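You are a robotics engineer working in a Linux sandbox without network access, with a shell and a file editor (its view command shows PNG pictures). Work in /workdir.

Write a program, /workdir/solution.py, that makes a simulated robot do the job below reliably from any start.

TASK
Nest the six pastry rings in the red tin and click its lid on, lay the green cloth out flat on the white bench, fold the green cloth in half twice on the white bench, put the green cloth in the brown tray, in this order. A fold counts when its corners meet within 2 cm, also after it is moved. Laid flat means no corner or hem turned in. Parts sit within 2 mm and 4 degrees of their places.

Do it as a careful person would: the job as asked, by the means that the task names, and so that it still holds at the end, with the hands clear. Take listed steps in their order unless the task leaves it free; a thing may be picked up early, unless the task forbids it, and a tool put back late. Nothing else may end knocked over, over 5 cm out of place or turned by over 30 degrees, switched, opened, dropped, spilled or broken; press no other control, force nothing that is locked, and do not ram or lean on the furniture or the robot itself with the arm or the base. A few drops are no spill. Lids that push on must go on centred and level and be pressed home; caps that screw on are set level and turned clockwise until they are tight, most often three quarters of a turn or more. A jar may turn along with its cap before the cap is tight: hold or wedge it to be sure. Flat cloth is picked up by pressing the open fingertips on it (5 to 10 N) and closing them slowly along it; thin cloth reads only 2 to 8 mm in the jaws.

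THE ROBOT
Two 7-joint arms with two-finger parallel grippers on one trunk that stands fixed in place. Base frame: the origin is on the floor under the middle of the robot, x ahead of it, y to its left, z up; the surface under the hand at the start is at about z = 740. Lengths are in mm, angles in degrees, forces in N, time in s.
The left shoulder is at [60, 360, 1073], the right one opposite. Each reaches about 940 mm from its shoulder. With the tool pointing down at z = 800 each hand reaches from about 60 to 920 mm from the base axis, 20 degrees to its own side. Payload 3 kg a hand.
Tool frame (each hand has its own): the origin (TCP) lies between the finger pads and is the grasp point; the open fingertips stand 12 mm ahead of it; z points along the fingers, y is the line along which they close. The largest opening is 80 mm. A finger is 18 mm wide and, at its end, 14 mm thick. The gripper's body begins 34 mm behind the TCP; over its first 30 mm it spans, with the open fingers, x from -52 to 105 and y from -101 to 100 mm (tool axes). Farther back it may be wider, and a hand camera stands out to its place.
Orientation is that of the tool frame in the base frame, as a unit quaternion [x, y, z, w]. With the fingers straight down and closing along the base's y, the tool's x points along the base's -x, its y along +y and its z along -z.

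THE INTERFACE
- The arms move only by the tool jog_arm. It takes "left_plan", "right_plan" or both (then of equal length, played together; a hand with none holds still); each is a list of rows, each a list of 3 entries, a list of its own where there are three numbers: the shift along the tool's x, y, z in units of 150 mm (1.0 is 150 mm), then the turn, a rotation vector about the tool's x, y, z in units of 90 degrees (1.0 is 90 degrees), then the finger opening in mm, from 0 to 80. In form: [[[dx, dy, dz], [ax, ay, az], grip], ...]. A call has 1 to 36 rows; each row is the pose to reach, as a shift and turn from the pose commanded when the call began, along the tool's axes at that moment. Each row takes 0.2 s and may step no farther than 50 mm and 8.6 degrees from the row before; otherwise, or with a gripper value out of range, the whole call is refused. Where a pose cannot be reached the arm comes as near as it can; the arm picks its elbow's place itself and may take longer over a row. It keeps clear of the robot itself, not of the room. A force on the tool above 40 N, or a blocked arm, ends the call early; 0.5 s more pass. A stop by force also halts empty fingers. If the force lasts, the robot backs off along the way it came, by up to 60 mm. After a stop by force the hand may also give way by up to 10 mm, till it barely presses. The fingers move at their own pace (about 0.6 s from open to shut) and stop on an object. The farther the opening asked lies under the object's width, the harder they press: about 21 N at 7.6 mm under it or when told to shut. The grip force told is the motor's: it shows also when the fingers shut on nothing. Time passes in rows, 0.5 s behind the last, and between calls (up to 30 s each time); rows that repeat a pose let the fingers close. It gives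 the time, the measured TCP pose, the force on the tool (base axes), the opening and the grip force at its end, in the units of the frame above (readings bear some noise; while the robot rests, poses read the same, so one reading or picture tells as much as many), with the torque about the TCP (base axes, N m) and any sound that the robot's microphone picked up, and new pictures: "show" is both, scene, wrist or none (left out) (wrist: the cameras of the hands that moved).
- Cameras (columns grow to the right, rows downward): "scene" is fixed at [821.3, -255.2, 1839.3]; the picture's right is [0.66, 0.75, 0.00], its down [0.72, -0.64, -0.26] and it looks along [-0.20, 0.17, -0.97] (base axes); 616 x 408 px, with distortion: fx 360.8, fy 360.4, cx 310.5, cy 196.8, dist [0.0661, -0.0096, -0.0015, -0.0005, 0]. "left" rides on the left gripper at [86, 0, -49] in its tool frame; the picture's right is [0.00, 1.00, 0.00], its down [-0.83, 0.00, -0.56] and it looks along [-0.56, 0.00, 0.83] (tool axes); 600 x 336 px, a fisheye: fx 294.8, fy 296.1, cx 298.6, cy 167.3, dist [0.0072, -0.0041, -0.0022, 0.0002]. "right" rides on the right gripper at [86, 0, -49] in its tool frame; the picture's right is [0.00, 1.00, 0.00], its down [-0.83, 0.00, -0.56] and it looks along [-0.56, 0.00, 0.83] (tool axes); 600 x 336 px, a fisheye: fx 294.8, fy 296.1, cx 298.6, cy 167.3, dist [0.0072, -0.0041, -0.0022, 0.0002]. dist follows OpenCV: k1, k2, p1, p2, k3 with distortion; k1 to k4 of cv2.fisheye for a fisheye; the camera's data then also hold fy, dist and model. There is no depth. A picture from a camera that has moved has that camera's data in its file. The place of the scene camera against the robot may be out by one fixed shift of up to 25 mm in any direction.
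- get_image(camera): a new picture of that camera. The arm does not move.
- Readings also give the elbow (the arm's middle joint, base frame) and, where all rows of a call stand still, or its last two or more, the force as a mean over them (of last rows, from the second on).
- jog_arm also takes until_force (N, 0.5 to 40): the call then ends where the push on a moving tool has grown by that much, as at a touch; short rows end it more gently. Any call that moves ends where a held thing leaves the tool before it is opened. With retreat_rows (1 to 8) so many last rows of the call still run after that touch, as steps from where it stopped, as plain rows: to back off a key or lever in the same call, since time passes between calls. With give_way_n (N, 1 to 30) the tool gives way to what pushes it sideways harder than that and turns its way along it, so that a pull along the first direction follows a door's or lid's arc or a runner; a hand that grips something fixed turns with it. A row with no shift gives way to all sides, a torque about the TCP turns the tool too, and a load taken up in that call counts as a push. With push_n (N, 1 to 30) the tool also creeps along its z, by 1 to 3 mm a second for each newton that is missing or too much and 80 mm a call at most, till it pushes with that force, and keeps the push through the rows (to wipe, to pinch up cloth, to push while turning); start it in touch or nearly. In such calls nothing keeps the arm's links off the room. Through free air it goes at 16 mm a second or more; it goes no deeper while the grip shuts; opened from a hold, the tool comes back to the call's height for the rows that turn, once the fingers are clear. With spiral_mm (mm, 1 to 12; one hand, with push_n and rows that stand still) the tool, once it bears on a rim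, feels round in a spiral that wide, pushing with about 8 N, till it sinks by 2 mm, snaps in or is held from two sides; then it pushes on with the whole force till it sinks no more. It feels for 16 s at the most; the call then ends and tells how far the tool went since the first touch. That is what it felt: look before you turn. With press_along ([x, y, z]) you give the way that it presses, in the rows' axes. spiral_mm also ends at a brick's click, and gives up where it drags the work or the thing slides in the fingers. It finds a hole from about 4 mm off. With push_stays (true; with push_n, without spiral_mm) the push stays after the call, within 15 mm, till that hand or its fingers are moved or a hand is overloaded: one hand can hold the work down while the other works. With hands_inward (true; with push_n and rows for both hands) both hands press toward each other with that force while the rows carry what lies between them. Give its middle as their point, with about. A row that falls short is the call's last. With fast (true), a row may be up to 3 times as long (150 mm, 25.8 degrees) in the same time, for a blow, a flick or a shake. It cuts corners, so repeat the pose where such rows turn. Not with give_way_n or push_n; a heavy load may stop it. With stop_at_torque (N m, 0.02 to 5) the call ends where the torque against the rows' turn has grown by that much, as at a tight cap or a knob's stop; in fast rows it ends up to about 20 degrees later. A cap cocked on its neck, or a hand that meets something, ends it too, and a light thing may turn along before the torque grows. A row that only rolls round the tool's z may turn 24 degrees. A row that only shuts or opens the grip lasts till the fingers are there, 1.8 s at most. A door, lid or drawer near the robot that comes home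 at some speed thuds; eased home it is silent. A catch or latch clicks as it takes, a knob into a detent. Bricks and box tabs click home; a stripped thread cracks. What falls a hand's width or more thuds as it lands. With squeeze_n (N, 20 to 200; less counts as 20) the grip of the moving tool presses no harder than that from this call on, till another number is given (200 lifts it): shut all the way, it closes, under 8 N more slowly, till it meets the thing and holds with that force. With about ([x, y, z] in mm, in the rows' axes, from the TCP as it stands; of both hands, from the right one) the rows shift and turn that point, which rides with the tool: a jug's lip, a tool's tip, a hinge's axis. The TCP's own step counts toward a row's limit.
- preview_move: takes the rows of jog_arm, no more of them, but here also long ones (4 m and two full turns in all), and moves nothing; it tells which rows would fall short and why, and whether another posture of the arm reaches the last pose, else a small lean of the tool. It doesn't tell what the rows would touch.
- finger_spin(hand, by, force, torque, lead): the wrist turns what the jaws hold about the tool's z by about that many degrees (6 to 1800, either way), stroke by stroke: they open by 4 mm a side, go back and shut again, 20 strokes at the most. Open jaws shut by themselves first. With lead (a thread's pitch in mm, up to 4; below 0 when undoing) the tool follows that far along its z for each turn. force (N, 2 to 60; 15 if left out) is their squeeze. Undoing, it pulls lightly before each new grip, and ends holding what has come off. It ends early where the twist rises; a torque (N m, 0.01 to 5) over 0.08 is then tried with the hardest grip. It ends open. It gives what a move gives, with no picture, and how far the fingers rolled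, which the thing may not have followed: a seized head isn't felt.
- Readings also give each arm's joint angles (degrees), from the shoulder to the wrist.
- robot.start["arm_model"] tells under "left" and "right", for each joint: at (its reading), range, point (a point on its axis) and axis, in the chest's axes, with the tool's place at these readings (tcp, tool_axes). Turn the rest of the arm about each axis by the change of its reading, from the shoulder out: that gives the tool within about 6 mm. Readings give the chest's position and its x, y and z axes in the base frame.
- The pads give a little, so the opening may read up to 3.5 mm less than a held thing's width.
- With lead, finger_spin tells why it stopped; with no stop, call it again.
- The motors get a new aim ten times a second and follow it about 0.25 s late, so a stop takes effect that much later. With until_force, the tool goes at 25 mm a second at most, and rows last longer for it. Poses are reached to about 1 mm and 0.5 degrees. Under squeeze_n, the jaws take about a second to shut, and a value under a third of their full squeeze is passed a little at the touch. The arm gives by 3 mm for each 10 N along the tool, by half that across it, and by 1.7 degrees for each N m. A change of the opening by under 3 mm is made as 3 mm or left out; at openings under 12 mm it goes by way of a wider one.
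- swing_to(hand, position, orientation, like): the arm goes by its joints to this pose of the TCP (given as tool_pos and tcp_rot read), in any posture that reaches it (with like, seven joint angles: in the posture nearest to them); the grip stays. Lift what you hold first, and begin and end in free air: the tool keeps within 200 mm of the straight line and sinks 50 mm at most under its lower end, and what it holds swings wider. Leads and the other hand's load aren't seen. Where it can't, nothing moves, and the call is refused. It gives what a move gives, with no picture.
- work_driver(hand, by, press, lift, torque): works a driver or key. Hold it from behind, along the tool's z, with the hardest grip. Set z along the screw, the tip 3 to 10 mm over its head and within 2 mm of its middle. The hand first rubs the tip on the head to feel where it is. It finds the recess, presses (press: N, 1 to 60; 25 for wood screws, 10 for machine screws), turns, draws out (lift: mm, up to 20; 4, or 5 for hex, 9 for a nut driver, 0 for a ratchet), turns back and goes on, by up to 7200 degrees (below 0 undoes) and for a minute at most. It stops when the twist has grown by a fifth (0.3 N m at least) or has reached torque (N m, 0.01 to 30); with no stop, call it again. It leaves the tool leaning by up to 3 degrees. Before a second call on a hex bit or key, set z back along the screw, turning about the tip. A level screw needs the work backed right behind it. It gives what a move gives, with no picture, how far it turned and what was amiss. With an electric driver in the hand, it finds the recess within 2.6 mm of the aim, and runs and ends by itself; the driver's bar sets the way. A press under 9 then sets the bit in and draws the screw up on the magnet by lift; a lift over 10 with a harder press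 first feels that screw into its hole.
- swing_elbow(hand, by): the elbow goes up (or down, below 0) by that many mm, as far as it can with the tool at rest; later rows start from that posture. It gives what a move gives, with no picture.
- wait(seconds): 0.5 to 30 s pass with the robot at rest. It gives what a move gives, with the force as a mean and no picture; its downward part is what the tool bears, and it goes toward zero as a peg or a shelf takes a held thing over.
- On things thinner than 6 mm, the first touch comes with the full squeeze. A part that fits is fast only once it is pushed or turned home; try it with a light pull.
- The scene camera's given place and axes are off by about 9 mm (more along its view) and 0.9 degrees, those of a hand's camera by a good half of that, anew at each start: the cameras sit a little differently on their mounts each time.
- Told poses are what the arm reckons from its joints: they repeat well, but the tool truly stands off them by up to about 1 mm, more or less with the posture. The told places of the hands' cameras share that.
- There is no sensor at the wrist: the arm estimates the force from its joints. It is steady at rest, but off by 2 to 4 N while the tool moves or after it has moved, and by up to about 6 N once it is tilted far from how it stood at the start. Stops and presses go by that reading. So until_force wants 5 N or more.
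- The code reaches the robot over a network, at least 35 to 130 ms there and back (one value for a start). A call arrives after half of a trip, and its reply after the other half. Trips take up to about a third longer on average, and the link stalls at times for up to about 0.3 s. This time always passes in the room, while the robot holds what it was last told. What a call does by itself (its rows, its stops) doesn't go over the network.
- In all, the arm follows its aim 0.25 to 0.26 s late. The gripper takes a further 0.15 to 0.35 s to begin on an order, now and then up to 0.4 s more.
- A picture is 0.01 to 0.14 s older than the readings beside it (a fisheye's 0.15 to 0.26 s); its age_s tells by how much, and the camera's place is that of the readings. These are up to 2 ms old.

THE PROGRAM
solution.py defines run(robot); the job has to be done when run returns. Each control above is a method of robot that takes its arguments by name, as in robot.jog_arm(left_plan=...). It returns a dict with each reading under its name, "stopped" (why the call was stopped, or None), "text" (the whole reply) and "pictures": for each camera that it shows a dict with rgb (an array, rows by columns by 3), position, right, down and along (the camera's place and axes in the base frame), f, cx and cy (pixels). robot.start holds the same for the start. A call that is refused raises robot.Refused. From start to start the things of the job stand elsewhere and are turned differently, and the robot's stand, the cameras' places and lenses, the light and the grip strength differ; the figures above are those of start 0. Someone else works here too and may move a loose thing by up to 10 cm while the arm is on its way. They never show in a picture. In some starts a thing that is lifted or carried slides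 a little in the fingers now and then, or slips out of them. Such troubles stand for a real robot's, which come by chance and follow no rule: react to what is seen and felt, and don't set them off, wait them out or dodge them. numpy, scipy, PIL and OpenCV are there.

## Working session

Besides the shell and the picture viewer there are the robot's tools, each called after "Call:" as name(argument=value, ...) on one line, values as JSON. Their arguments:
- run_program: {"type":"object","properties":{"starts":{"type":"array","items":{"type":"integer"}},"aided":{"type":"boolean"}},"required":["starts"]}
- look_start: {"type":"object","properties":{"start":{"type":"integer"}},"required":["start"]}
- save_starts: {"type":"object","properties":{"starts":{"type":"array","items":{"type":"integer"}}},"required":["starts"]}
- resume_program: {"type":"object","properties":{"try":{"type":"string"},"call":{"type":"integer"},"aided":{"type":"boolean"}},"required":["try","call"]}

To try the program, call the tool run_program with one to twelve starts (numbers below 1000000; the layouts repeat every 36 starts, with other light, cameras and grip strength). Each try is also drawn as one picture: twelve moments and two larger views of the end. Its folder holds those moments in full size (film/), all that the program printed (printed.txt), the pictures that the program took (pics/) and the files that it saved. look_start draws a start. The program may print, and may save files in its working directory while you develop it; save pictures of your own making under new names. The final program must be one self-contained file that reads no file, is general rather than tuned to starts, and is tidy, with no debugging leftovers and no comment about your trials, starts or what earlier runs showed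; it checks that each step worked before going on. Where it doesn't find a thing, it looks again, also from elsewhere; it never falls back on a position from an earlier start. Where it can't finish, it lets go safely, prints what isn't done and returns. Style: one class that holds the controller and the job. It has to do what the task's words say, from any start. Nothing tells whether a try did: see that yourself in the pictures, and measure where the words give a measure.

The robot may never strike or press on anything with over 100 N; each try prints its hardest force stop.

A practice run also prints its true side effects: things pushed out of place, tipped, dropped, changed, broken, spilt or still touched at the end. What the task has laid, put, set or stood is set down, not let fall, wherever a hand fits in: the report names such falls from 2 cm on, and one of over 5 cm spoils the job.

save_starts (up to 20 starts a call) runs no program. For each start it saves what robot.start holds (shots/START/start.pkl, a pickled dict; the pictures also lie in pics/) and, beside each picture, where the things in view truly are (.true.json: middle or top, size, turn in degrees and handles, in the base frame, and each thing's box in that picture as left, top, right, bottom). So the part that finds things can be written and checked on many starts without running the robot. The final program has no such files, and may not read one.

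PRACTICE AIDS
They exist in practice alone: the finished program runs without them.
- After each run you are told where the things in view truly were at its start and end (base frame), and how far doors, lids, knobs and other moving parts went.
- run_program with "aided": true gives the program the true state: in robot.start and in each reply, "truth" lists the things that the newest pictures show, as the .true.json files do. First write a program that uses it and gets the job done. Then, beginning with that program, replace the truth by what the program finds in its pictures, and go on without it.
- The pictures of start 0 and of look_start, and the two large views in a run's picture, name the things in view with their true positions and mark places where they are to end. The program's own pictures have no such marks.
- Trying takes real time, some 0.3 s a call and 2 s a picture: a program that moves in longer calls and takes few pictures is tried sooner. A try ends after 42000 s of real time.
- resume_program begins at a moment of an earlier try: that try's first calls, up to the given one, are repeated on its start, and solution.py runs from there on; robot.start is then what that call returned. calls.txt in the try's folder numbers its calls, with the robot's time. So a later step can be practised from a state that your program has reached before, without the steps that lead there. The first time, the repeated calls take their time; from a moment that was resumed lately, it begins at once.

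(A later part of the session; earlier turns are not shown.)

View /workdir/view/a.png

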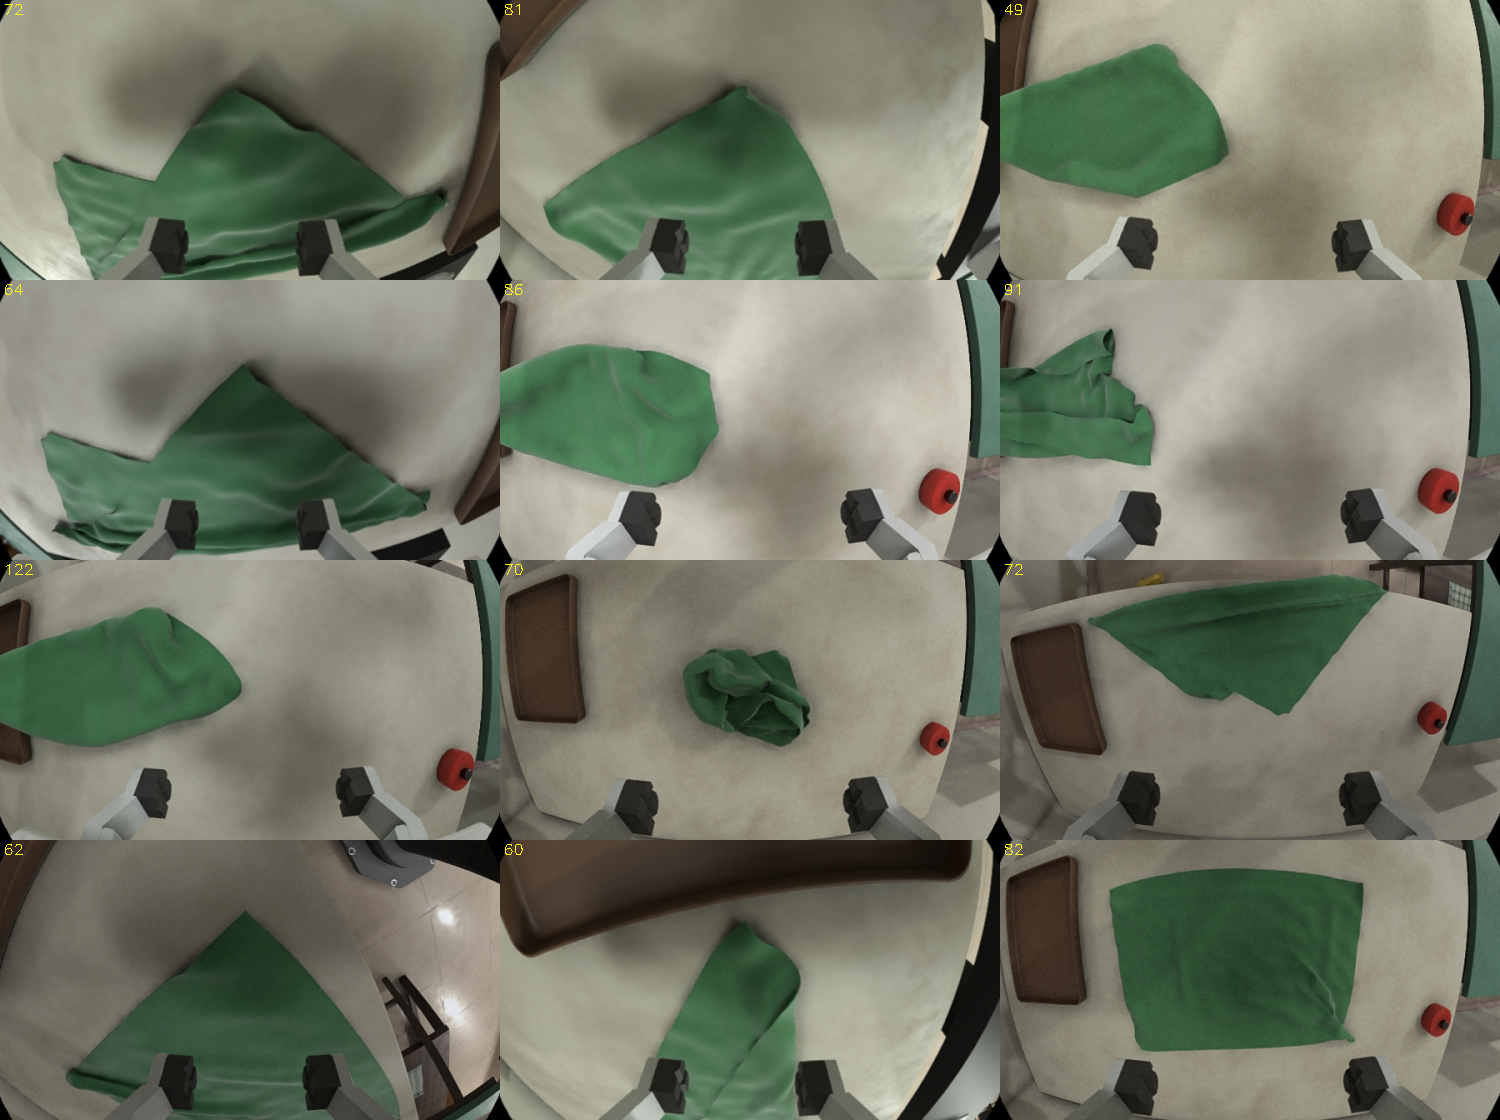

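```bash
cd /workdir && ls && wc -l src/*.py dev/*.py && cat src/10_head.py
```

```text
__pycache__
build.sh
dev
dump.py
mb.py
mm.py
mont.py
mv.py
mz.py
mz2.py
pics
pk.py
runs
shots
sl.py
solution.py
src
start0
view
   446 src/10_head.py
   219 src/20_cloth_vision.py
   167 src/30_control.py
   429 src/40_rings.py
    92 src/50_room.py
   316 src/60_cloth.py
   113 src/70_fold.py
    61 dev/base.py
    17 dev/bite.py
    22 dev/c1.py
    24 dev/c2.py
    61 dev/c3.py
     8 dev/c4.py
    19 dev/c5.py
     6 dev/c6.py
    12 dev/c7.py
    98 dev/cd.py
    14 dev/cl.py
    45 dev/dev.py
    23 dev/e1.py
    28 dev/e2.py
    13 dev/e3.py
    10 dev/e4.py
    44 dev/f1.py
    29 dev/kin.py
    16 dev/off.py
    15 dev/p1.py
    28 dev/p2.py
     2 dev/r4.py
    12 dev/t1.py
    25 dev/t10.py
    15 dev/t11.py
    26 dev/t12.py
    29 dev/t2.py
    39 dev/t3.py
    22 dev/t4.py
    16 dev/t5.py
    25 dev/t6.py
    20 dev/t7.py
    11 dev/t8.py
    23 dev/t9.py
  2640 total
"""Nest the pastry rings, close the tin, then spread, fold and stow the cloth.

Lengths are in mm and angles in degrees, in the robot's base frame.  A pose is
[x, y, z, yaw, tilt, roll]: all angles zero is the tool pointing down with its
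camera on the robot's side, and a positive tilt raises the camera's side.
"""
from collections import namedtuple
from itertools import permutations
from types import SimpleNamespace

import cv2
import numpy as np
from scipy.ndimage import gaussian_filter1d, minimum_filter1d
from scipy.optimize import least_squares
from scipy.spatial.transform import Rotation

LEFT, RIGHT = "left", "right"
HANDS = (LEFT, RIGHT)
SIDE = {LEFT: 1, RIGHT: -1}
OTHER = {LEFT: RIGHT, RIGHT: LEFT}
DOWN = np.diag([-1.0, 1.0, -1.0])
UP = np.array([0.0, 0.0, 1.0])

BENCH_Z = 740.0
TIP = 12.0                  # fingertips ahead of the TCP
CAMERA = np.array([86.0, 0.0, -49.0])       # a hand's camera, in its tool frame
TILTS = (0, 10, 19, 27)     # a leaning hand reaches farther
TIN_FLOOR = 3.0
LID_SEAT = 10.0             # the closed lid's lower edge above the bench
KNOB_TOP = 49.0
KNOB = 22.0
SAFE_Z = 880.0              # a hand at this height clears all that lies on the bench

LENGTH, BREADTH = 490.0, 350.0      # of the cloth
DIAGONAL = float(np.hypot(LENGTH, BREADTH))
PRESS_Z = BENCH_Z + TIP     # the TCP when the fingertips touch the bench
CORNER_DEPTH = 34.0         # how far from its tip a corner is pinched
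INSET = CORNER_DEPTH / np.sqrt(2)       # and how far that is from its hems
MARGIN = 11.0               # how far the lower layer stands out at one corner after the first fold
CORNER_OPENING = 46.0
LAYER = 2.0                 # the height that a layer of cloth adds
LEAST_GAP = 1.3             # between fingers that hold cloth
TRAY = (320.0, 250.0)
TRAY_FLOOR_Z, TRAY_RIM_Z = BENCH_Z + 4, BENCH_Z + 30

CELL = 2.0                  # maps of the bench: rows along x, columns along y
MAP_ORIGIN = np.array([150.0, -760.0])
MAP_SHAPE = (460, 720)

# Hue range and least saturation of each colour, after white balance.
COLOURS = {
    "teal": (168, 205, 0.25), "pink": (322, 352, 0.22), "orange": (11, 29, 0.42),
    "yellow": (33, 58, 0.30), "green": (95, 134, 0.20), "purple": (245, 290, 0.20),
    "red": (350, 370, 0.36), "brown": (0, 34, 0.19), "cloth": (115, 166, 0.17),
}
# Colour, radius and height of the round things; for the tin, of its red band.
ROUND = {
    "teal": ("teal", 11.4, 30.0), "pink": ("pink", 14.8, 30.0),
    "orange": ("orange", 18.3, 30.0), "yellow": ("yellow", 21.8, 30.0),
    "green": ("green", 25.3, 30.0), "purple": ("purple", 28.8, 30.0),
    "lid": ("red", 36.4, 28.4), "tin": ("red", 36.1, 10.3),
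}
RINGS = ("teal", "pink", "orange", "yellow", "green", "purple")

# Both hands at once: their middle, the heading of the line from the right hand to the left,
# their distance, how far each is turned toward the other, and how far both lean about the line.
Pair = namedtuple("Pair", "x y z line span left_toe right_toe pitch", defaults=(90.0, 90.0, 0.0))

# How a corner is held for a fold: how far the hand is turned toward the other, its opening, how far it
# stands from the side, and, to take the cloth and to let go, how far from the hem and how far it leans.
Grip = namedtuple("Grip", "toe opening side taking leaving")
ONE_LAYER = Grip(45, CORNER_OPENING, INSET, (INSET, 0.0), (INSET, 0.0))
OPEN_SIDE = Grip(90, 57.0, 22, (41.5, -1.5), (68, 0.0))
CREASE_SIDE = Grip(90, 55.0, 15, (42.5, 0.0), (68, 0.3))


class Failed(Exception):
    """A step of the job could not be done."""


# ---------------------------------------------------------------- geometry

def unit(v):
    v = np.asarray(v, float)
    return v / np.maximum(np.linalg.norm(v, axis=-1, keepdims=True), 1e-9)


def heading(v):
    return float(np.degrees(np.arctan2(v[1], v[0])))


def direction(angle):
    return np.array([np.cos(np.radians(angle)), np.sin(np.radians(angle))])


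def across(v):
    """The plane vector v turned a quarter turn to the left."""
    return np.array([-v[1], v[0]])


def wrap(angle, period=360.0):
    return (angle + period / 2) % period - period / 2


def pose_at(xy, z, yaw=0.0, tilt=0.0, roll=0.0):
    return np.array([xy[0], xy[1], z, yaw, tilt, roll], float)


def raised(pose, z):
    return np.r_[pose[:2], z, pose[3:]]


def shifted(pose, by):
    return pose + np.r_[by, np.zeros(6 - len(by))]


def tool_axes(pose):
    """The tool's axes in the base frame, as columns."""
    (sa, sb, sc), (ca, cb, cc) = np.sin(np.radians(pose[3:])), np.cos(np.radians(pose[3:]))
    return np.array([[ca * cb, ca * sb * sc - sa * cc, ca * sb * cc + sa * sc],
                     [sa * cb, sa * sb * sc + ca * cc, sa * sb * cc - ca * sc],
                     [-sb, cb * sc, cb * cc]]) @ DOWN


def turned(pose, pivot, angle):
    """A pose leaned by an angle about a level axis through its TCP."""
    turn = Rotation.from_rotvec(np.r_[pivot, 0.0] * angle, degrees=True).as_matrix()
    yaw, tilt, roll = Rotation.from_matrix(turn @ tool_axes(pose) @ DOWN).as_euler("ZYX", degrees=True)
    return np.r_[pose[:3], pose[3] + wrap(yaw - pose[3]), tilt, roll]


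def underside(pose):
    """The height of the lowest corner of the gripper's body."""
    body = np.array([[x, y, -34.0] for x in (-52, 105) for y in (-100, 100)])
    return pose[2] + (body @ tool_axes(pose)[2]).min()


# ---------------------------------------------------------------- pictures

def lens_angle(shot, theta):
    k, t2 = shot.dist, theta * theta
    return theta * (1 + t2 * (k[0] + t2 * (k[1] + t2 * (k[2] + t2 * k[3]))))


def project(shot, points):
    """Pixels at which a hand camera sees points."""
    local = (np.asarray(points, float) - shot.eye) @ shot.axes.T
    radial = np.maximum(np.hypot(local[..., 0], local[..., 1]), 1e-9)
    scale = lens_angle(shot, np.minimum(np.arctan2(radial, local[..., 2]), 1.6)) / radial
    return local[..., :2] * scale[..., None] * shot.focal + shot.centre


def unproject(shot, pixels, z):
    """Where the rays through pixels meet the level z."""
    plane = (np.asarray(pixels, float) - shot.centre) / shot.focal
    seen = np.maximum(np.linalg.norm(plane, axis=-1), 1e-9)
    theta = seen
    for _ in range(4):
        theta = theta + seen - lens_angle(shot, theta)
    rays = np.concatenate([plane * (np.sin(theta) / seen)[..., None],
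                           np.cos(theta)[..., None]], axis=-1) @ shot.axes
    return shot.eye + rays * ((z - shot.eye[2]) / np.minimum(rays[..., 2:], -1e-3))


def sample(image, pixels, outside=0.0):
    """An image's values at pixels, interpolated."""
    flat = np.asarray(pixels, np.float32).reshape(-1, 2)
    rows = np.resize(flat, (-(-len(flat) // 512), 512, 2))
    values = cv2.remap(image, rows, None, cv2.INTER_LINEAR,
                       borderMode=cv2.BORDER_CONSTANT, borderValue=outside)
    return values.ravel()[:len(flat)].reshape(np.shape(pixels)[:-1])


def correct_mount(shot, offset):
    """Applies a calibration: the mount's shift and turn, and how far blur moves an edge."""
    shot.eye = shot.told_eye + offset[:3] @ shot.told_axes
    shot.axes = Rotation.from_rotvec(offset[3:6], degrees=True).as_matrix() @ shot.told_axes
    shot.fringe = offset[6]


def bench_tint(rgb):
    """The colour cast of a picture that shows mostly bench."""
    pixels = rgb[20:240:4, 60:-60:4].reshape(-1, 3).astype(np.float32) + 1
    pixels = pixels[pixels.mean(axis=1) > np.percentile(pixels.mean(axis=1), 55)]
    return np.median(pixels / pixels.mean(axis=1, keepdims=True), axis=0)


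def make_shot(picture, hand, pose, gap, tint, offset):
    """A hand camera's picture, white-balanced, with its geometry and blind spots."""
    rgb = cv2.GaussianBlur(picture["rgb"].astype(np.float32), (0, 0), 0.7) / tint
    hsv = cv2.cvtColor((rgb / 255).astype(np.float32), cv2.COLOR_RGB2HSV)
    light = (picture["rgb"] / (255 * tint)).astype(np.float32) ** 2.2
    shot = SimpleNamespace(
        purity=cv2.GaussianBlur(np.ptp(light, axis=2), (0, 0), 0.7) * 400,
        hand=hand, pose=pose, hue=hsv[..., 0], saturation=hsv[..., 1],
        chroma=np.ptp(rgb, axis=2).astype(np.float32), grey=rgb.mean(axis=2).astype(np.float32),
        told_eye=np.array(picture["position"], float),
        told_axes=np.array([picture["right"], picture["down"], picture["along"]], float),
        focal=np.array([picture["f"], picture["fy"]]), dist=picture["dist"],
        centre=np.array([picture["cx"], picture["cy"]]), masks={}, lookups={})
    correct_mount(shot, offset)
    blind = np.zeros(shot.hue.shape, np.uint8)
    for side in (-1, 1):
        finger = np.array([[x, side * (gap / 2 + y), z] for x in (-11, 11)
                           for y, z in ((0, 13), (15, 13), (0, -14), (20, -6), (42, -34))])
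        hull = cv2.convexHull(project(shot, pose[:3] + finger @ tool_axes(pose).T).astype(np.int32))
        cv2.fillConvexPoly(blind, hull, 1)
    blind = cv2.dilate(blind, np.ones((3, 3), np.uint8), iterations=5 if offset.any() else 16)
    rows, columns = np.indices(blind.shape)
    blind[np.hypot(columns - shot.centre[0], rows - shot.centre[1]) > 305] = 1
    shot.visible = (1 - blind).astype(np.float32)
    return shot


def colour_mask(shot, colour):
    if colour not in shot.masks:
        low, high, saturation = COLOURS[colour]
        mask = ((shot.hue - low) % 360 < high - low) & (shot.saturation > saturation)
        shot.masks[colour] = (mask & (shot.chroma > 5)).astype(np.float32)
    return shot.masks[colour]


def to_cells(xy):
    """Map pixels (column, row) of places on the bench."""
    return ((np.asarray(xy)[..., :2] - MAP_ORIGIN) / CELL)[..., ::-1]


def to_bench(cells):
    return np.asarray(cells, float)[..., ::-1] * CELL + MAP_ORIGIN


def map_of(shot, image, z=BENCH_Z + 2):
    """An image of a shot, laid out on the bench's map."""
    if z not in shot.lookups:
        xy = to_bench(np.indices(MAP_SHAPE)[::-1].transpose(1, 2, 0))
        shot.lookups[z] = project(shot, np.dstack([xy, np.full(MAP_SHAPE, z)])).astype(np.float32)
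    return cv2.remap(image, shot.lookups[z], None, cv2.INTER_LINEAR)


def disc(size):
    return cv2.getStructuringElement(cv2.MORPH_ELLIPSE, (size, size))


# ---------------------------------------------------------------- round things

def label(name):
    return name + " ring" if name in RINGS else name


def width(name):
    """How wide a thing is where it is held."""
    return KNOB if name == "lid" else 2 * ROUND[name][1]


def hold_height(name):
    """The TCP above the foot of a held thing."""
    return 47.0 if name == "lid" else 32.0


def close_views(grasp):
    """Poses above a grasp, to either side, from which the camera sees the thing's wall well."""
    axes = tool_axes(grasp)
    behind = np.linalg.norm((axes @ CAMERA)[:2])
    aside = np.sqrt(max(0.0, (84 + 1.2 * grasp[4]) ** 2 - behind ** 2))
    return [shifted(grasp, side * axes[:, 1] + 48 * UP) for side in {-aside, aside}]


def sight(shot, point):
    """The level direction in which a camera sees a point."""
    return unit((point - shot.eye) * [1, 1, 0])


def cross_bearings(shots, readings, point=None):
    """A vector, and the error along the line of sight that its readings in several shots share."""
    sights = [sight(shot, readings[0] if point is None else point) for shot in shots]
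    terms = np.vstack([np.c_[np.eye(3), along] for along in sights])
    solution = np.linalg.lstsq(terms, np.ravel(readings), rcond=None)[0]
    return np.r_[solution[:2], readings[0][2]], solution[3]


def outline(shot, name, foot, axis=UP):
    """Points on a round thing's silhouette, from its foot, and their normals in the picture."""
    _, radius, height = ROUND[name]
    first = unit(np.cross(axis, [0.3, 1.0, 0.7]))
    angles = np.linspace(0, 2 * np.pi, 64, endpoint=False)[:, None]
    radial = np.cos(angles) * first + np.sin(angles) * np.cross(axis, first)
    view = shot.eye - foot
    along = view @ axis
    facing = radial @ view > radius
    on_foot = facing if along > 0 else ~facing
    on_top = ~facing if along > height else facing
    if 0 < along <= height:
        on_foot = on_top = facing
    if name == "tin":
        on_top = np.zeros_like(facing)
    nested = name in RINGS and abs(foot[2] - BENCH_Z - TIN_FLOOR) < 1e-6
    if nested:                              # the tin hides the lower part of the wall
        on_foot = np.zeros_like(facing)
    points = [radial[on_foot] * radius, radial[on_top] * radius + axis * height]
    tangents = [np.cross(axis, radial[on_foot]), np.cross(axis, radial[on_top])]
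    level = view - along * axis
    if np.linalg.norm(level) > radius + 1:
        cosine = radius / np.linalg.norm(level)
        steps = np.arange(17.5 if nested else 2.5, height - 1, 3.0)[:, None]
        for side in (-1, 1):
            edge = cosine * unit(level) + side * np.sqrt(1 - cosine ** 2) * np.cross(axis, unit(level))
            points.append(edge * radius + steps * axis)
            tangents.append(np.tile(axis, (len(steps), 1)))
    points, tangents = np.vstack(points), np.vstack(tangents)
    pixels = project(shot, foot + points)
    normals = unit(project(shot, foot + points + 0.2 * tangents) - pixels)[:, ::-1] * [1, -1]
    outward = pixels - project(shot, foot + axis * height / 2)
    return points, normals * np.sign((normals * outward).sum(axis=1))[:, None]


def find_edges(shot, name, foot, axis=UP, reach=4.0):
    """Pairs a thing's silhouette with the edges of its colour in the picture."""
    points, normals = outline(shot, name, foot, axis)
    if len(points) < 8:
        return SimpleNamespace(points=points[:0], normals=normals[:0], pixels=normals[:0], seen=0)
    pixels = project(shot, foot + points)
    steps = np.arange(-reach - 3, reach + 3.1, 0.5)
    lines = pixels[:, None] + steps[:, None] * normals[:, None]
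    seen = sample(shot.visible, lines[:, [len(steps) // 2 - 6, len(steps) // 2 + 6]]).min(axis=1) > 0.9
    total = np.cumsum(sample(colour_mask(shot, ROUND[name][0]), lines), axis=1)
    drop = (2 * total[:, 4:-4] - total[:, :-8] - total[:, 8:]) / 4
    best = np.argmax(drop - 0.02 * np.abs(steps[4:-4]), axis=1)
    rows = np.arange(len(points))
    chroma = sample(shot.purity, lines)
    window = np.clip(best[:, None] + np.arange(-1, 9), 0, len(steps) - 2)
    fall = np.maximum(chroma[rows[:, None], window] - chroma[rows[:, None], window + 1], 0) ** 2
    shift = ((steps[window] + 0.25) * fall).sum(axis=1) / np.maximum(fall.sum(axis=1), 1e-6)
    found = pixels + shift[:, None] * normals
    good = seen & (drop[rows, best] > 0.5) & (fall.sum(axis=1) > 0.02) & (sample(shot.visible, found) > 0.9)
    return SimpleNamespace(points=points[good], normals=normals[good], pixels=found[good],
                           seen=int(seen.sum()))


def edge_errors(shot, edges, foot, turn=None):
    points = edges.points if turn is None else edges.points @ turn.T
    return ((project(shot, foot + points) - edges.pixels) * edges.normals).sum(axis=1) + shot.fringe


def fit_round(shot, name, foot, shifts=np.eye(3)[:2], axis=UP, hinges=(), reaches=(6, 3, 2)):
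    """Fits a round thing's silhouette; it may shift along `shifts` and turn about `hinges`."""
    foot, count = np.array(foot, float), len(shifts)
    hinges = np.reshape(hinges, (-1, 3))
    # The last unknown swells the silhouette: light and shade move a colour's edge a little.
    stiffness = np.r_[np.full(count + len(hinges), 0.03), 4.0 if count == 3 or name == "tin" else 0.8]

    def turn(x):
        return Rotation.from_rotvec(x[count:-1] @ hinges, degrees=True).as_matrix()

    def errors(x):
        return np.r_[edge_errors(shot, edges, foot + x[:count] @ shifts, turn(x)) + x[-1], stiffness * x]

    for reach in reaches:
        edges = find_edges(shot, name, foot, axis, reach)
        if len(edges.points) < 10:
            return SimpleNamespace(foot=foot, axis=axis, match=0.0, count=0)
        result = least_squares(errors, np.zeros(len(stiffness)), loss="soft_l1", f_scale=0.4, max_nfev=15)
        foot, axis = foot + result.x[:count] @ shifts, turn(result.x) @ axis
    pixel = np.linalg.norm(foot - shot.eye) / shot.focal[0]
    close = int((np.abs(result.fun[:len(edges.points)]) < max(1.1, 0.55 / pixel)).sum())
    match = close / max(edges.seen, 24) if abs(result.x[-1]) < 1.3 + 0.7 / pixel else 0.0
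    return SimpleNamespace(foot=foot, axis=axis, match=match, count=close)


def detect_round(shot, name, z=BENCH_Z):
    """Fits of an upright round thing at the patches of its colour, the best first."""
    colour, radius, height = ROUND[name]
    mask = colour_mask(shot, colour)
    patches = cv2.dilate((mask * shot.visible).astype(np.uint8), np.ones((3, 3), np.uint8))
    _, _, stats, centres = cv2.connectedComponentsWithStats(patches)
    span = np.linspace(-1, 1, 21) * (radius + 15)
    grid = np.stack(np.meshgrid(span, span, [0.0]), axis=-1).reshape(-1, 3)
    fits = []
    for index in 1 + np.argsort(-stats[1:, cv2.CC_STAT_AREA])[:5]:
        guess = np.r_[unproject(shot, centres[index], z + height / 2)[:2], z]
        if stats[index, cv2.CC_STAT_AREA] < 30 or np.linalg.norm(guess - shot.eye) > 850:
            continue
        points, normals = outline(shot, name, guess)
        if len(points) < 8:
            continue
        pixels = project(shot, guess + grid[:, None] + points[::2])
        margin = max(1.2, 0.6 * (span[1] - span[0]) * shot.focal[0] / np.linalg.norm(guess - shot.eye))
        score = (sample(mask, pixels - margin * normals[::2])
                 * (1 - sample(mask, pixels + margin * normals[::2], 1.0))).sum(axis=1)
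        fit = fit_round(shot, name, guess + grid[np.argmax(score)], reaches=(3 * margin + 2, 3, 2))
        if name == "tin" and sample(mask, project(shot, fit.foot + 20 * UP)) > 0.5:
            continue
        if fit.match > 0.45:
            fits.append(fit)
    return sorted(fits, key=lambda fit: -fit.match)


def detect_lying(shot, name):
    """The best fit of a ring that lies on its side, or None."""
    colour, radius, height = ROUND[name]
    mask = (colour_mask(shot, colour) * shot.visible).astype(np.uint8)
    _, _, stats, centres = cv2.connectedComponentsWithStats(cv2.dilate(mask, np.ones((5, 5), np.uint8)))
    fits = []
    for index in 1 + np.argsort(-stats[1:, cv2.CC_STAT_AREA])[:2]:
        middle = unproject(shot, centres[index], BENCH_Z + radius)
        if stats[index, cv2.CC_STAT_AREA] > 80 and np.linalg.norm(middle - shot.eye) < 600:
            for angle in range(0, 180, 20):
                axis = np.r_[direction(angle), 0.0]
                fits.append(fit_round(shot, name, middle - axis * height / 2, axis=axis, hinges=[UP],
                                      reaches=(12, 6, 3, 2)))
    return max((fit for fit in fits if fit.match > 0.65), key=lambda fit: fit.match, default=None)


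def hide_round(shot, name, foot, axis):
    """Marks what a round thing covers in a picture as not visible."""
    hull = cv2.convexHull(project(shot, foot + outline(shot, name, foot, axis)[0]).astype(np.int32))
    cv2.fillConvexPoly(shot.visible, hull, 0.0)
    cv2.polylines(shot.visible, [hull], True, 0.0, 5)


def adjust_mounts(shots, places, offsets):
    """Refines the cameras' mounts and the things' places together, from many views."""
    names, hands = list(places), sorted({shot.hand for shot in shots})
    prior = np.tile([0.1] * 3 + [1.0] * 4, len(hands))
    x = np.r_[np.ravel([offsets[hand] for hand in hands]), np.ravel([places[n][:2] for n in names])]

    def unpack(x):
        mounts = dict(zip(hands, x[:len(prior)].reshape(-1, 7)))
        for shot in shots:
            correct_mount(shot, mounts[shot.hand])
        return mounts, {n: np.r_[xy, BENCH_Z] for n, xy in zip(names, x[len(prior):].reshape(-1, 2))}

    def errors(x):
        feet = unpack(x)[1]
        return np.concatenate([edge_errors(shot, edges, feet[name]) for shot, name, edges in pairs]
                              + [prior * x[:len(prior)], 0.01 * (x - first)])

    for slack in (25, 6):
        feet, pairs, first = unpack(x)[1], [], x.copy()
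        for shot in shots:
            for name in names:
                fit = fit_round(shot, name, feet[name], reaches=(12, 4, 2))
                if fit.match > 0.6 and name != "tin" and np.linalg.norm(fit.foot - feet[name]) < slack:
                    pairs.append((shot, name, find_edges(shot, name, fit.foot, reach=2)))
        result = least_squares(errors, x, loss="soft_l1", f_scale=0.5, max_nfev=30, x_scale="jac")
        x = result.x
    return unpack(x)
```

```bash
cd /workdir && cat src/20_cloth_vision.py
```

```text
# ---------------------------------------------------------------- the cloth in pictures

def colour_map(shots, colour, z=BENCH_Z + 2):
    """The map cells that have a colour, and those that are seen at all."""
    seen = sum(map_of(shot, shot.visible, z) for shot in shots)
    coloured = sum(map_of(shot, colour_mask(shot, colour) * shot.visible, z) for shot in shots)
    mask = (coloured > np.maximum(0.5 * seen, 0.3)).astype(np.uint8)
    mask = cv2.morphologyEx(cv2.morphologyEx(mask, cv2.MORPH_OPEN, disc(3)), cv2.MORPH_CLOSE, disc(3))
    return mask, seen > 0.5


def border(mask):
    """The outline, anticlockwise in even steps, of a map's largest patch; None if that is small."""
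    contours = cv2.findContours(mask, cv2.RETR_EXTERNAL, cv2.CHAIN_APPROX_NONE)[0]
    contour = max(contours, key=cv2.contourArea, default=None)
    if contour is None or cv2.contourArea(contour) * CELL ** 2 < 4000:
        return None
    points = to_bench(contour[:, 0])
    points = gaussian_filter1d(points, 1.2, axis=0, mode="wrap")
    if area(points) < 0:
        points = points[::-1]
    closed = np.vstack([points, points[:1]])
    run = np.r_[0, np.cumsum(np.linalg.norm(np.diff(closed, axis=0), axis=1))]
    steps = np.arange(0, run[-1] - 1, CELL)
    points = np.c_[np.interp(steps, run, closed[:, 0]), np.interp(steps, run, closed[:, 1])]
    tangents = unit(np.roll(points, -2, axis=0) - np.roll(points, 2, axis=0))
    return points + 0.45 * CELL * tangents[:, ::-1] * [1, -1]


def cross(a, b):
    return a[..., 0] * b[..., 1] - a[..., 1] * b[..., 0]


def area(points):
    return cross(points, np.roll(points, -1, axis=0)).sum() / 2


def fit_line(points):
    """A point on the line through these points, and its direction from the first to the last."""
    middle = points.mean(axis=0)
    along = np.linalg.svd(points - middle)[2][0]
    return middle, along * np.sign((points[-1] - points[0]) @ along)


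def meet(first, second):
    """Where two lines cross."""
    return first[0] + first[1] * cross(second[0] - first[0], second[1]) / cross(first[1], second[1])


def find_corners(points):
    """The jutting corners of an outline."""
    ahead, behind = (unit(np.roll(points, -step, axis=0) - points) for step in (14, -14))
    angles = np.degrees(np.arctan2(cross(ahead, behind), (ahead * behind).sum(axis=1))) % 360
    corners = []
    for index in np.flatnonzero((angles < 135) & (angles == minimum_filter1d(angles, 29, mode="wrap"))):
        sides = [np.take(points, index + way * np.arange(3, 22), axis=0, mode="wrap") for way in (1, -1)]
        lines = [fit_line(side) for side in sides]
        angle = np.degrees(np.arccos(np.clip(lines[0][1] @ lines[1][1], -1, 1)))
        apex = meet(*lines) if 25 < angle < 150 else points[index]
        blunt = float(np.linalg.norm(apex - points[index]))
        rough = max(np.abs(cross(side - line[0], line[1])).max() for side, line in zip(sides, lines))
        corners.append(SimpleNamespace(
            tip=apex if blunt < 5 else points[index], angle=angle, blunt=blunt,
            inward=unit(ahead[index] + behind[index]), flaw=blunt + rough + abs(angle - 90) / 4))
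    return corners


def nearest(points, places):
    """The points of an outline that are nearest to some places."""
    return points[np.linalg.norm(points - np.asarray(places)[..., None, :], axis=-1).argmin(axis=-1)]


def depth_in(points, xy):
    """How far a place lies inside an outline; below 0, outside."""
    return cv2.pointPolygonTest(points.astype(np.float32), (float(xy[0]), float(xy[1])), True)


def fit_rectangle(points, snap=24.0):
    """The four straight sides that fit an outline; its corners go anticlockwise, a long side first.

    Where the outline has a sharp corner close by, that is taken.
    """
    box = cv2.boxPoints(cv2.minAreaRect(points.astype(np.float32))).astype(float)
    box = box if area(box) > 0 else box[::-1]
    box = np.roll(box, -int(np.linalg.norm(box[1] - box[0]) < np.linalg.norm(box[2] - box[1])), axis=0)
    lines = [fit_line(nearest(points, np.linspace(a, b, 40)[3:-3])) for a, b in zip(box, np.roll(box, -1, axis=0))]
    corners = box
    if all(cross(lines[i - 1][1], lines[i][1]) > 0.8 for i in range(4)):
        corners = np.array([meet(lines[i - 1], lines[i]) for i in range(4)])
    sharp = [corner for corner in find_corners(points) if abs(corner.angle - 90) < 20 and corner.blunt < 7]
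    matches = [[corner.tip for corner in sharp if np.linalg.norm(corner.tip - xy) < snap] for xy in corners]
    corners = np.array([tips[0] if tips else xy for tips, xy in zip(matches, corners)])
    sides = np.roll(corners, -1, axis=0) - corners
    return SimpleNamespace(
        corners=corners, middle=corners.mean(axis=0), axis=wrap(heading(sides[0] - sides[2]), 180),
        lengths=np.linalg.norm(sides[::2], axis=1), breadths=np.linalg.norm(sides[1::2], axis=1),
        rough=max(abs(depth_in(corners, xy)) for xy in points[::3]), sharp=all(matches),
        blunt=np.linalg.norm(nearest(points, corners) - corners, axis=1).max())


def measures(rectangle, length, breadth, under, over):
    """Whether an outline is a clean rectangle whose sides are this long, within a margin."""
    errors = np.r_[rectangle.lengths - length, rectangle.breadths - breadth]
    return -under < errors.min() and errors.max() < over and rectangle.rough < 14 and rectangle.blunt < 20


def lies_flat(points):
    """Whether an outline is that of the whole cloth, with no corner or hem turned in."""
    rectangle = fit_rectangle(points)
    return area(points) > 0.94 * LENGTH * BREADTH and measures(rectangle, LENGTH, BREADTH, 12, 20) and rectangle.sharp


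def ahead(pair, distance, z):
    """A pair shifted forward, square to its line, and set at a height."""
    x, y = np.array(pair[:2]) + distance * direction(pair.line - 90)
    return pair._replace(x=x, y=y, z=z)


def splay(span):
    """The tilt that keeps the wrists apart when the hands are this close."""
    return float(np.clip((span - 260) / 5, -12, 0))


def inward(line, hand, toe=45.0):
    """The way into the cloth from the corner that a hand holds, if the cloth lies ahead of this line."""
    return direction(line - 90 - SIDE[hand] * toe)


def rear_corners(points, line):
    """The corners of a rectangle's rear side, which runs along about this line, and that side's heading."""
    corners = fit_rectangle(points).corners
    tips = {hand: corners[np.argmin(corners @ inward(line, hand))] for hand in HANDS}
    return tips, pair_between(tips[LEFT], tips[RIGHT], line).line


def corner_near(shot, xy, way, reach, z=BENCH_Z + 2):
    """The corner of the cloth that lies near a place and leads about this way into the cloth."""
    points = border(colour_map([shot], "cloth", z)[0])
    corners = [corner for corner in ([] if points is None else find_corners(points))
               if corner.inward @ way > 0.85 and np.linalg.norm(corner.tip - xy) < reach]
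    if not corners:
        raise Failed("a corner of the cloth is not where it should be")
    return min(corners, key=lambda corner: np.linalg.norm(corner.tip - xy))


def pair_between(left, right, line):
    """The pair with its fingertips on the bench at these places, along about this line."""
    return Pair(*(left + right) / 2, PRESS_Z, line + wrap(heading(left - right) - line), np.linalg.norm(left - right))


def long_edges(points):
    """Pairs of corners, the left one first, that may be the ends of one of the cloth's long edges."""
    edges = []
    for left, right in permutations(find_corners(points), 2):
        along = left.tip - right.tip
        if LENGTH - 60 < np.linalg.norm(along) < LENGTH + 20 and abs(heading(along) - 90) < 52:
            beyond = cross(points - right.tip, unit(along))
            way = -np.sign(beyond.mean())           # the side on which the cloth's body is not
            clean, other = sorted((left, right), key=lambda corner: corner.flaw)
            covered = [xy for xy in np.linspace(clean.tip, other.tip, 200) if depth_in(points, xy) > 12]
            edges.append(SimpleNamespace(
                corners={LEFT: left, RIGHT: right}, way=way, flaw=1.5 * clean.flaw + other.flaw,
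                overhang=(way * beyond).max(), seam=covered[0] if covered else None,
                along=unit(other.tip - clean.tip), clean=clean))
    return edges


def seam_contrast(shot, start, along):
    """How dark a line a picture shows on the cloth, from near a place on in about this direction."""
    steps, offsets = np.arange(0, 90, 2.0), np.arange(-22, 22.1, 1.0)
    contrasts = []
    for angle in np.arange(-12, 12.1, 1.5) + heading(along):
        xy = start + steps[:, None, None] * direction(angle) + offsets[:, None] * across(direction(angle))
        pixels = project(shot, np.dstack([xy, np.full(xy.shape[:2], BENCH_Z + 4)]))
        light = np.log(sample(shot.grey, pixels) + 1)
        cloth = sample(colour_mask(shot, "cloth") * shot.visible, pixels) > 0.9
        darkness = (light[:, :-8] + light[:, 8:]) / 2 - light[:, 4:-4]
        contrasts.append((darkness * cloth[:, :-8] * cloth[:, 8:]).mean(axis=0).max())
    return max(contrasts)


def has_moved(shot, points):
    """Whether a picture shows cloth well outside an earlier outline."""
    mask = colour_map([shot], "cloth")[0] & colour_map([shot], "cloth", BENCH_Z + 24)[0]
    around = np.zeros_like(mask)
    cv2.circle(around, tuple(int(v) for v in to_cells(shot.pose)), int(260 / CELL), 1, -1)
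    cv2.fillPoly(around, [to_cells(points).astype(np.int32)], 0)
    return cv2.morphologyEx(mask & around, cv2.MORPH_OPEN, disc(7)).sum() * CELL ** 2 > 1200


# ---------------------------------------------------------------- the bench and the tray in pictures

def bench_edge(shots, start, outward):
    """Where the bench ends, going from a place on it in a direction."""
    steps = np.arange(0, 560, CELL)
    xy = start + steps[:, None, None] * outward + np.arange(-150, 151, 10)[:, None] * across(outward)
    strength = np.zeros(len(steps) - 6)
    for shot in shots:
        pixels = project(shot, np.dstack([xy, np.full(xy.shape[:2], BENCH_Z)]))
        grey, chroma, seen = (sample(image, pixels) for image in (shot.grey, shot.chroma, shot.visible))
        change = (np.abs(grey[6:] - grey[:-6]) + np.abs(chroma[6:] - chroma[:-6])) / (grey[:-6] + 10)
        strength = np.maximum(strength, np.median(change * (seen[6:] * seen[:-6] > 0.9), axis=1))
    return start + steps[np.argmax(strength > min(0.7 * strength.max(), 0.3))] * outward


def detect_tray(shot):
    """The rectangle of the tray's rim, or None."""
    mask = colour_map([shot], "brown", TRAY_RIM_Z)[0]
    _, labels, stats, _ = cv2.connectedComponentsWithStats(cv2.morphologyEx(mask, cv2.MORPH_CLOSE, disc(7)))
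    for index in 1 + np.argsort(-stats[1:, cv2.CC_STAT_AREA])[:4]:
        points = border((labels == index).astype(np.uint8))
        if points is not None:
            rectangle = fit_rectangle(points, snap=0)
            if np.abs([rectangle.lengths - TRAY[0], rectangle.breadths - TRAY[1]]).max() < 22:
                rectangle.axis = 45 + wrap(rectangle.axis - 45, 180)
                return rectangle
    return None
```

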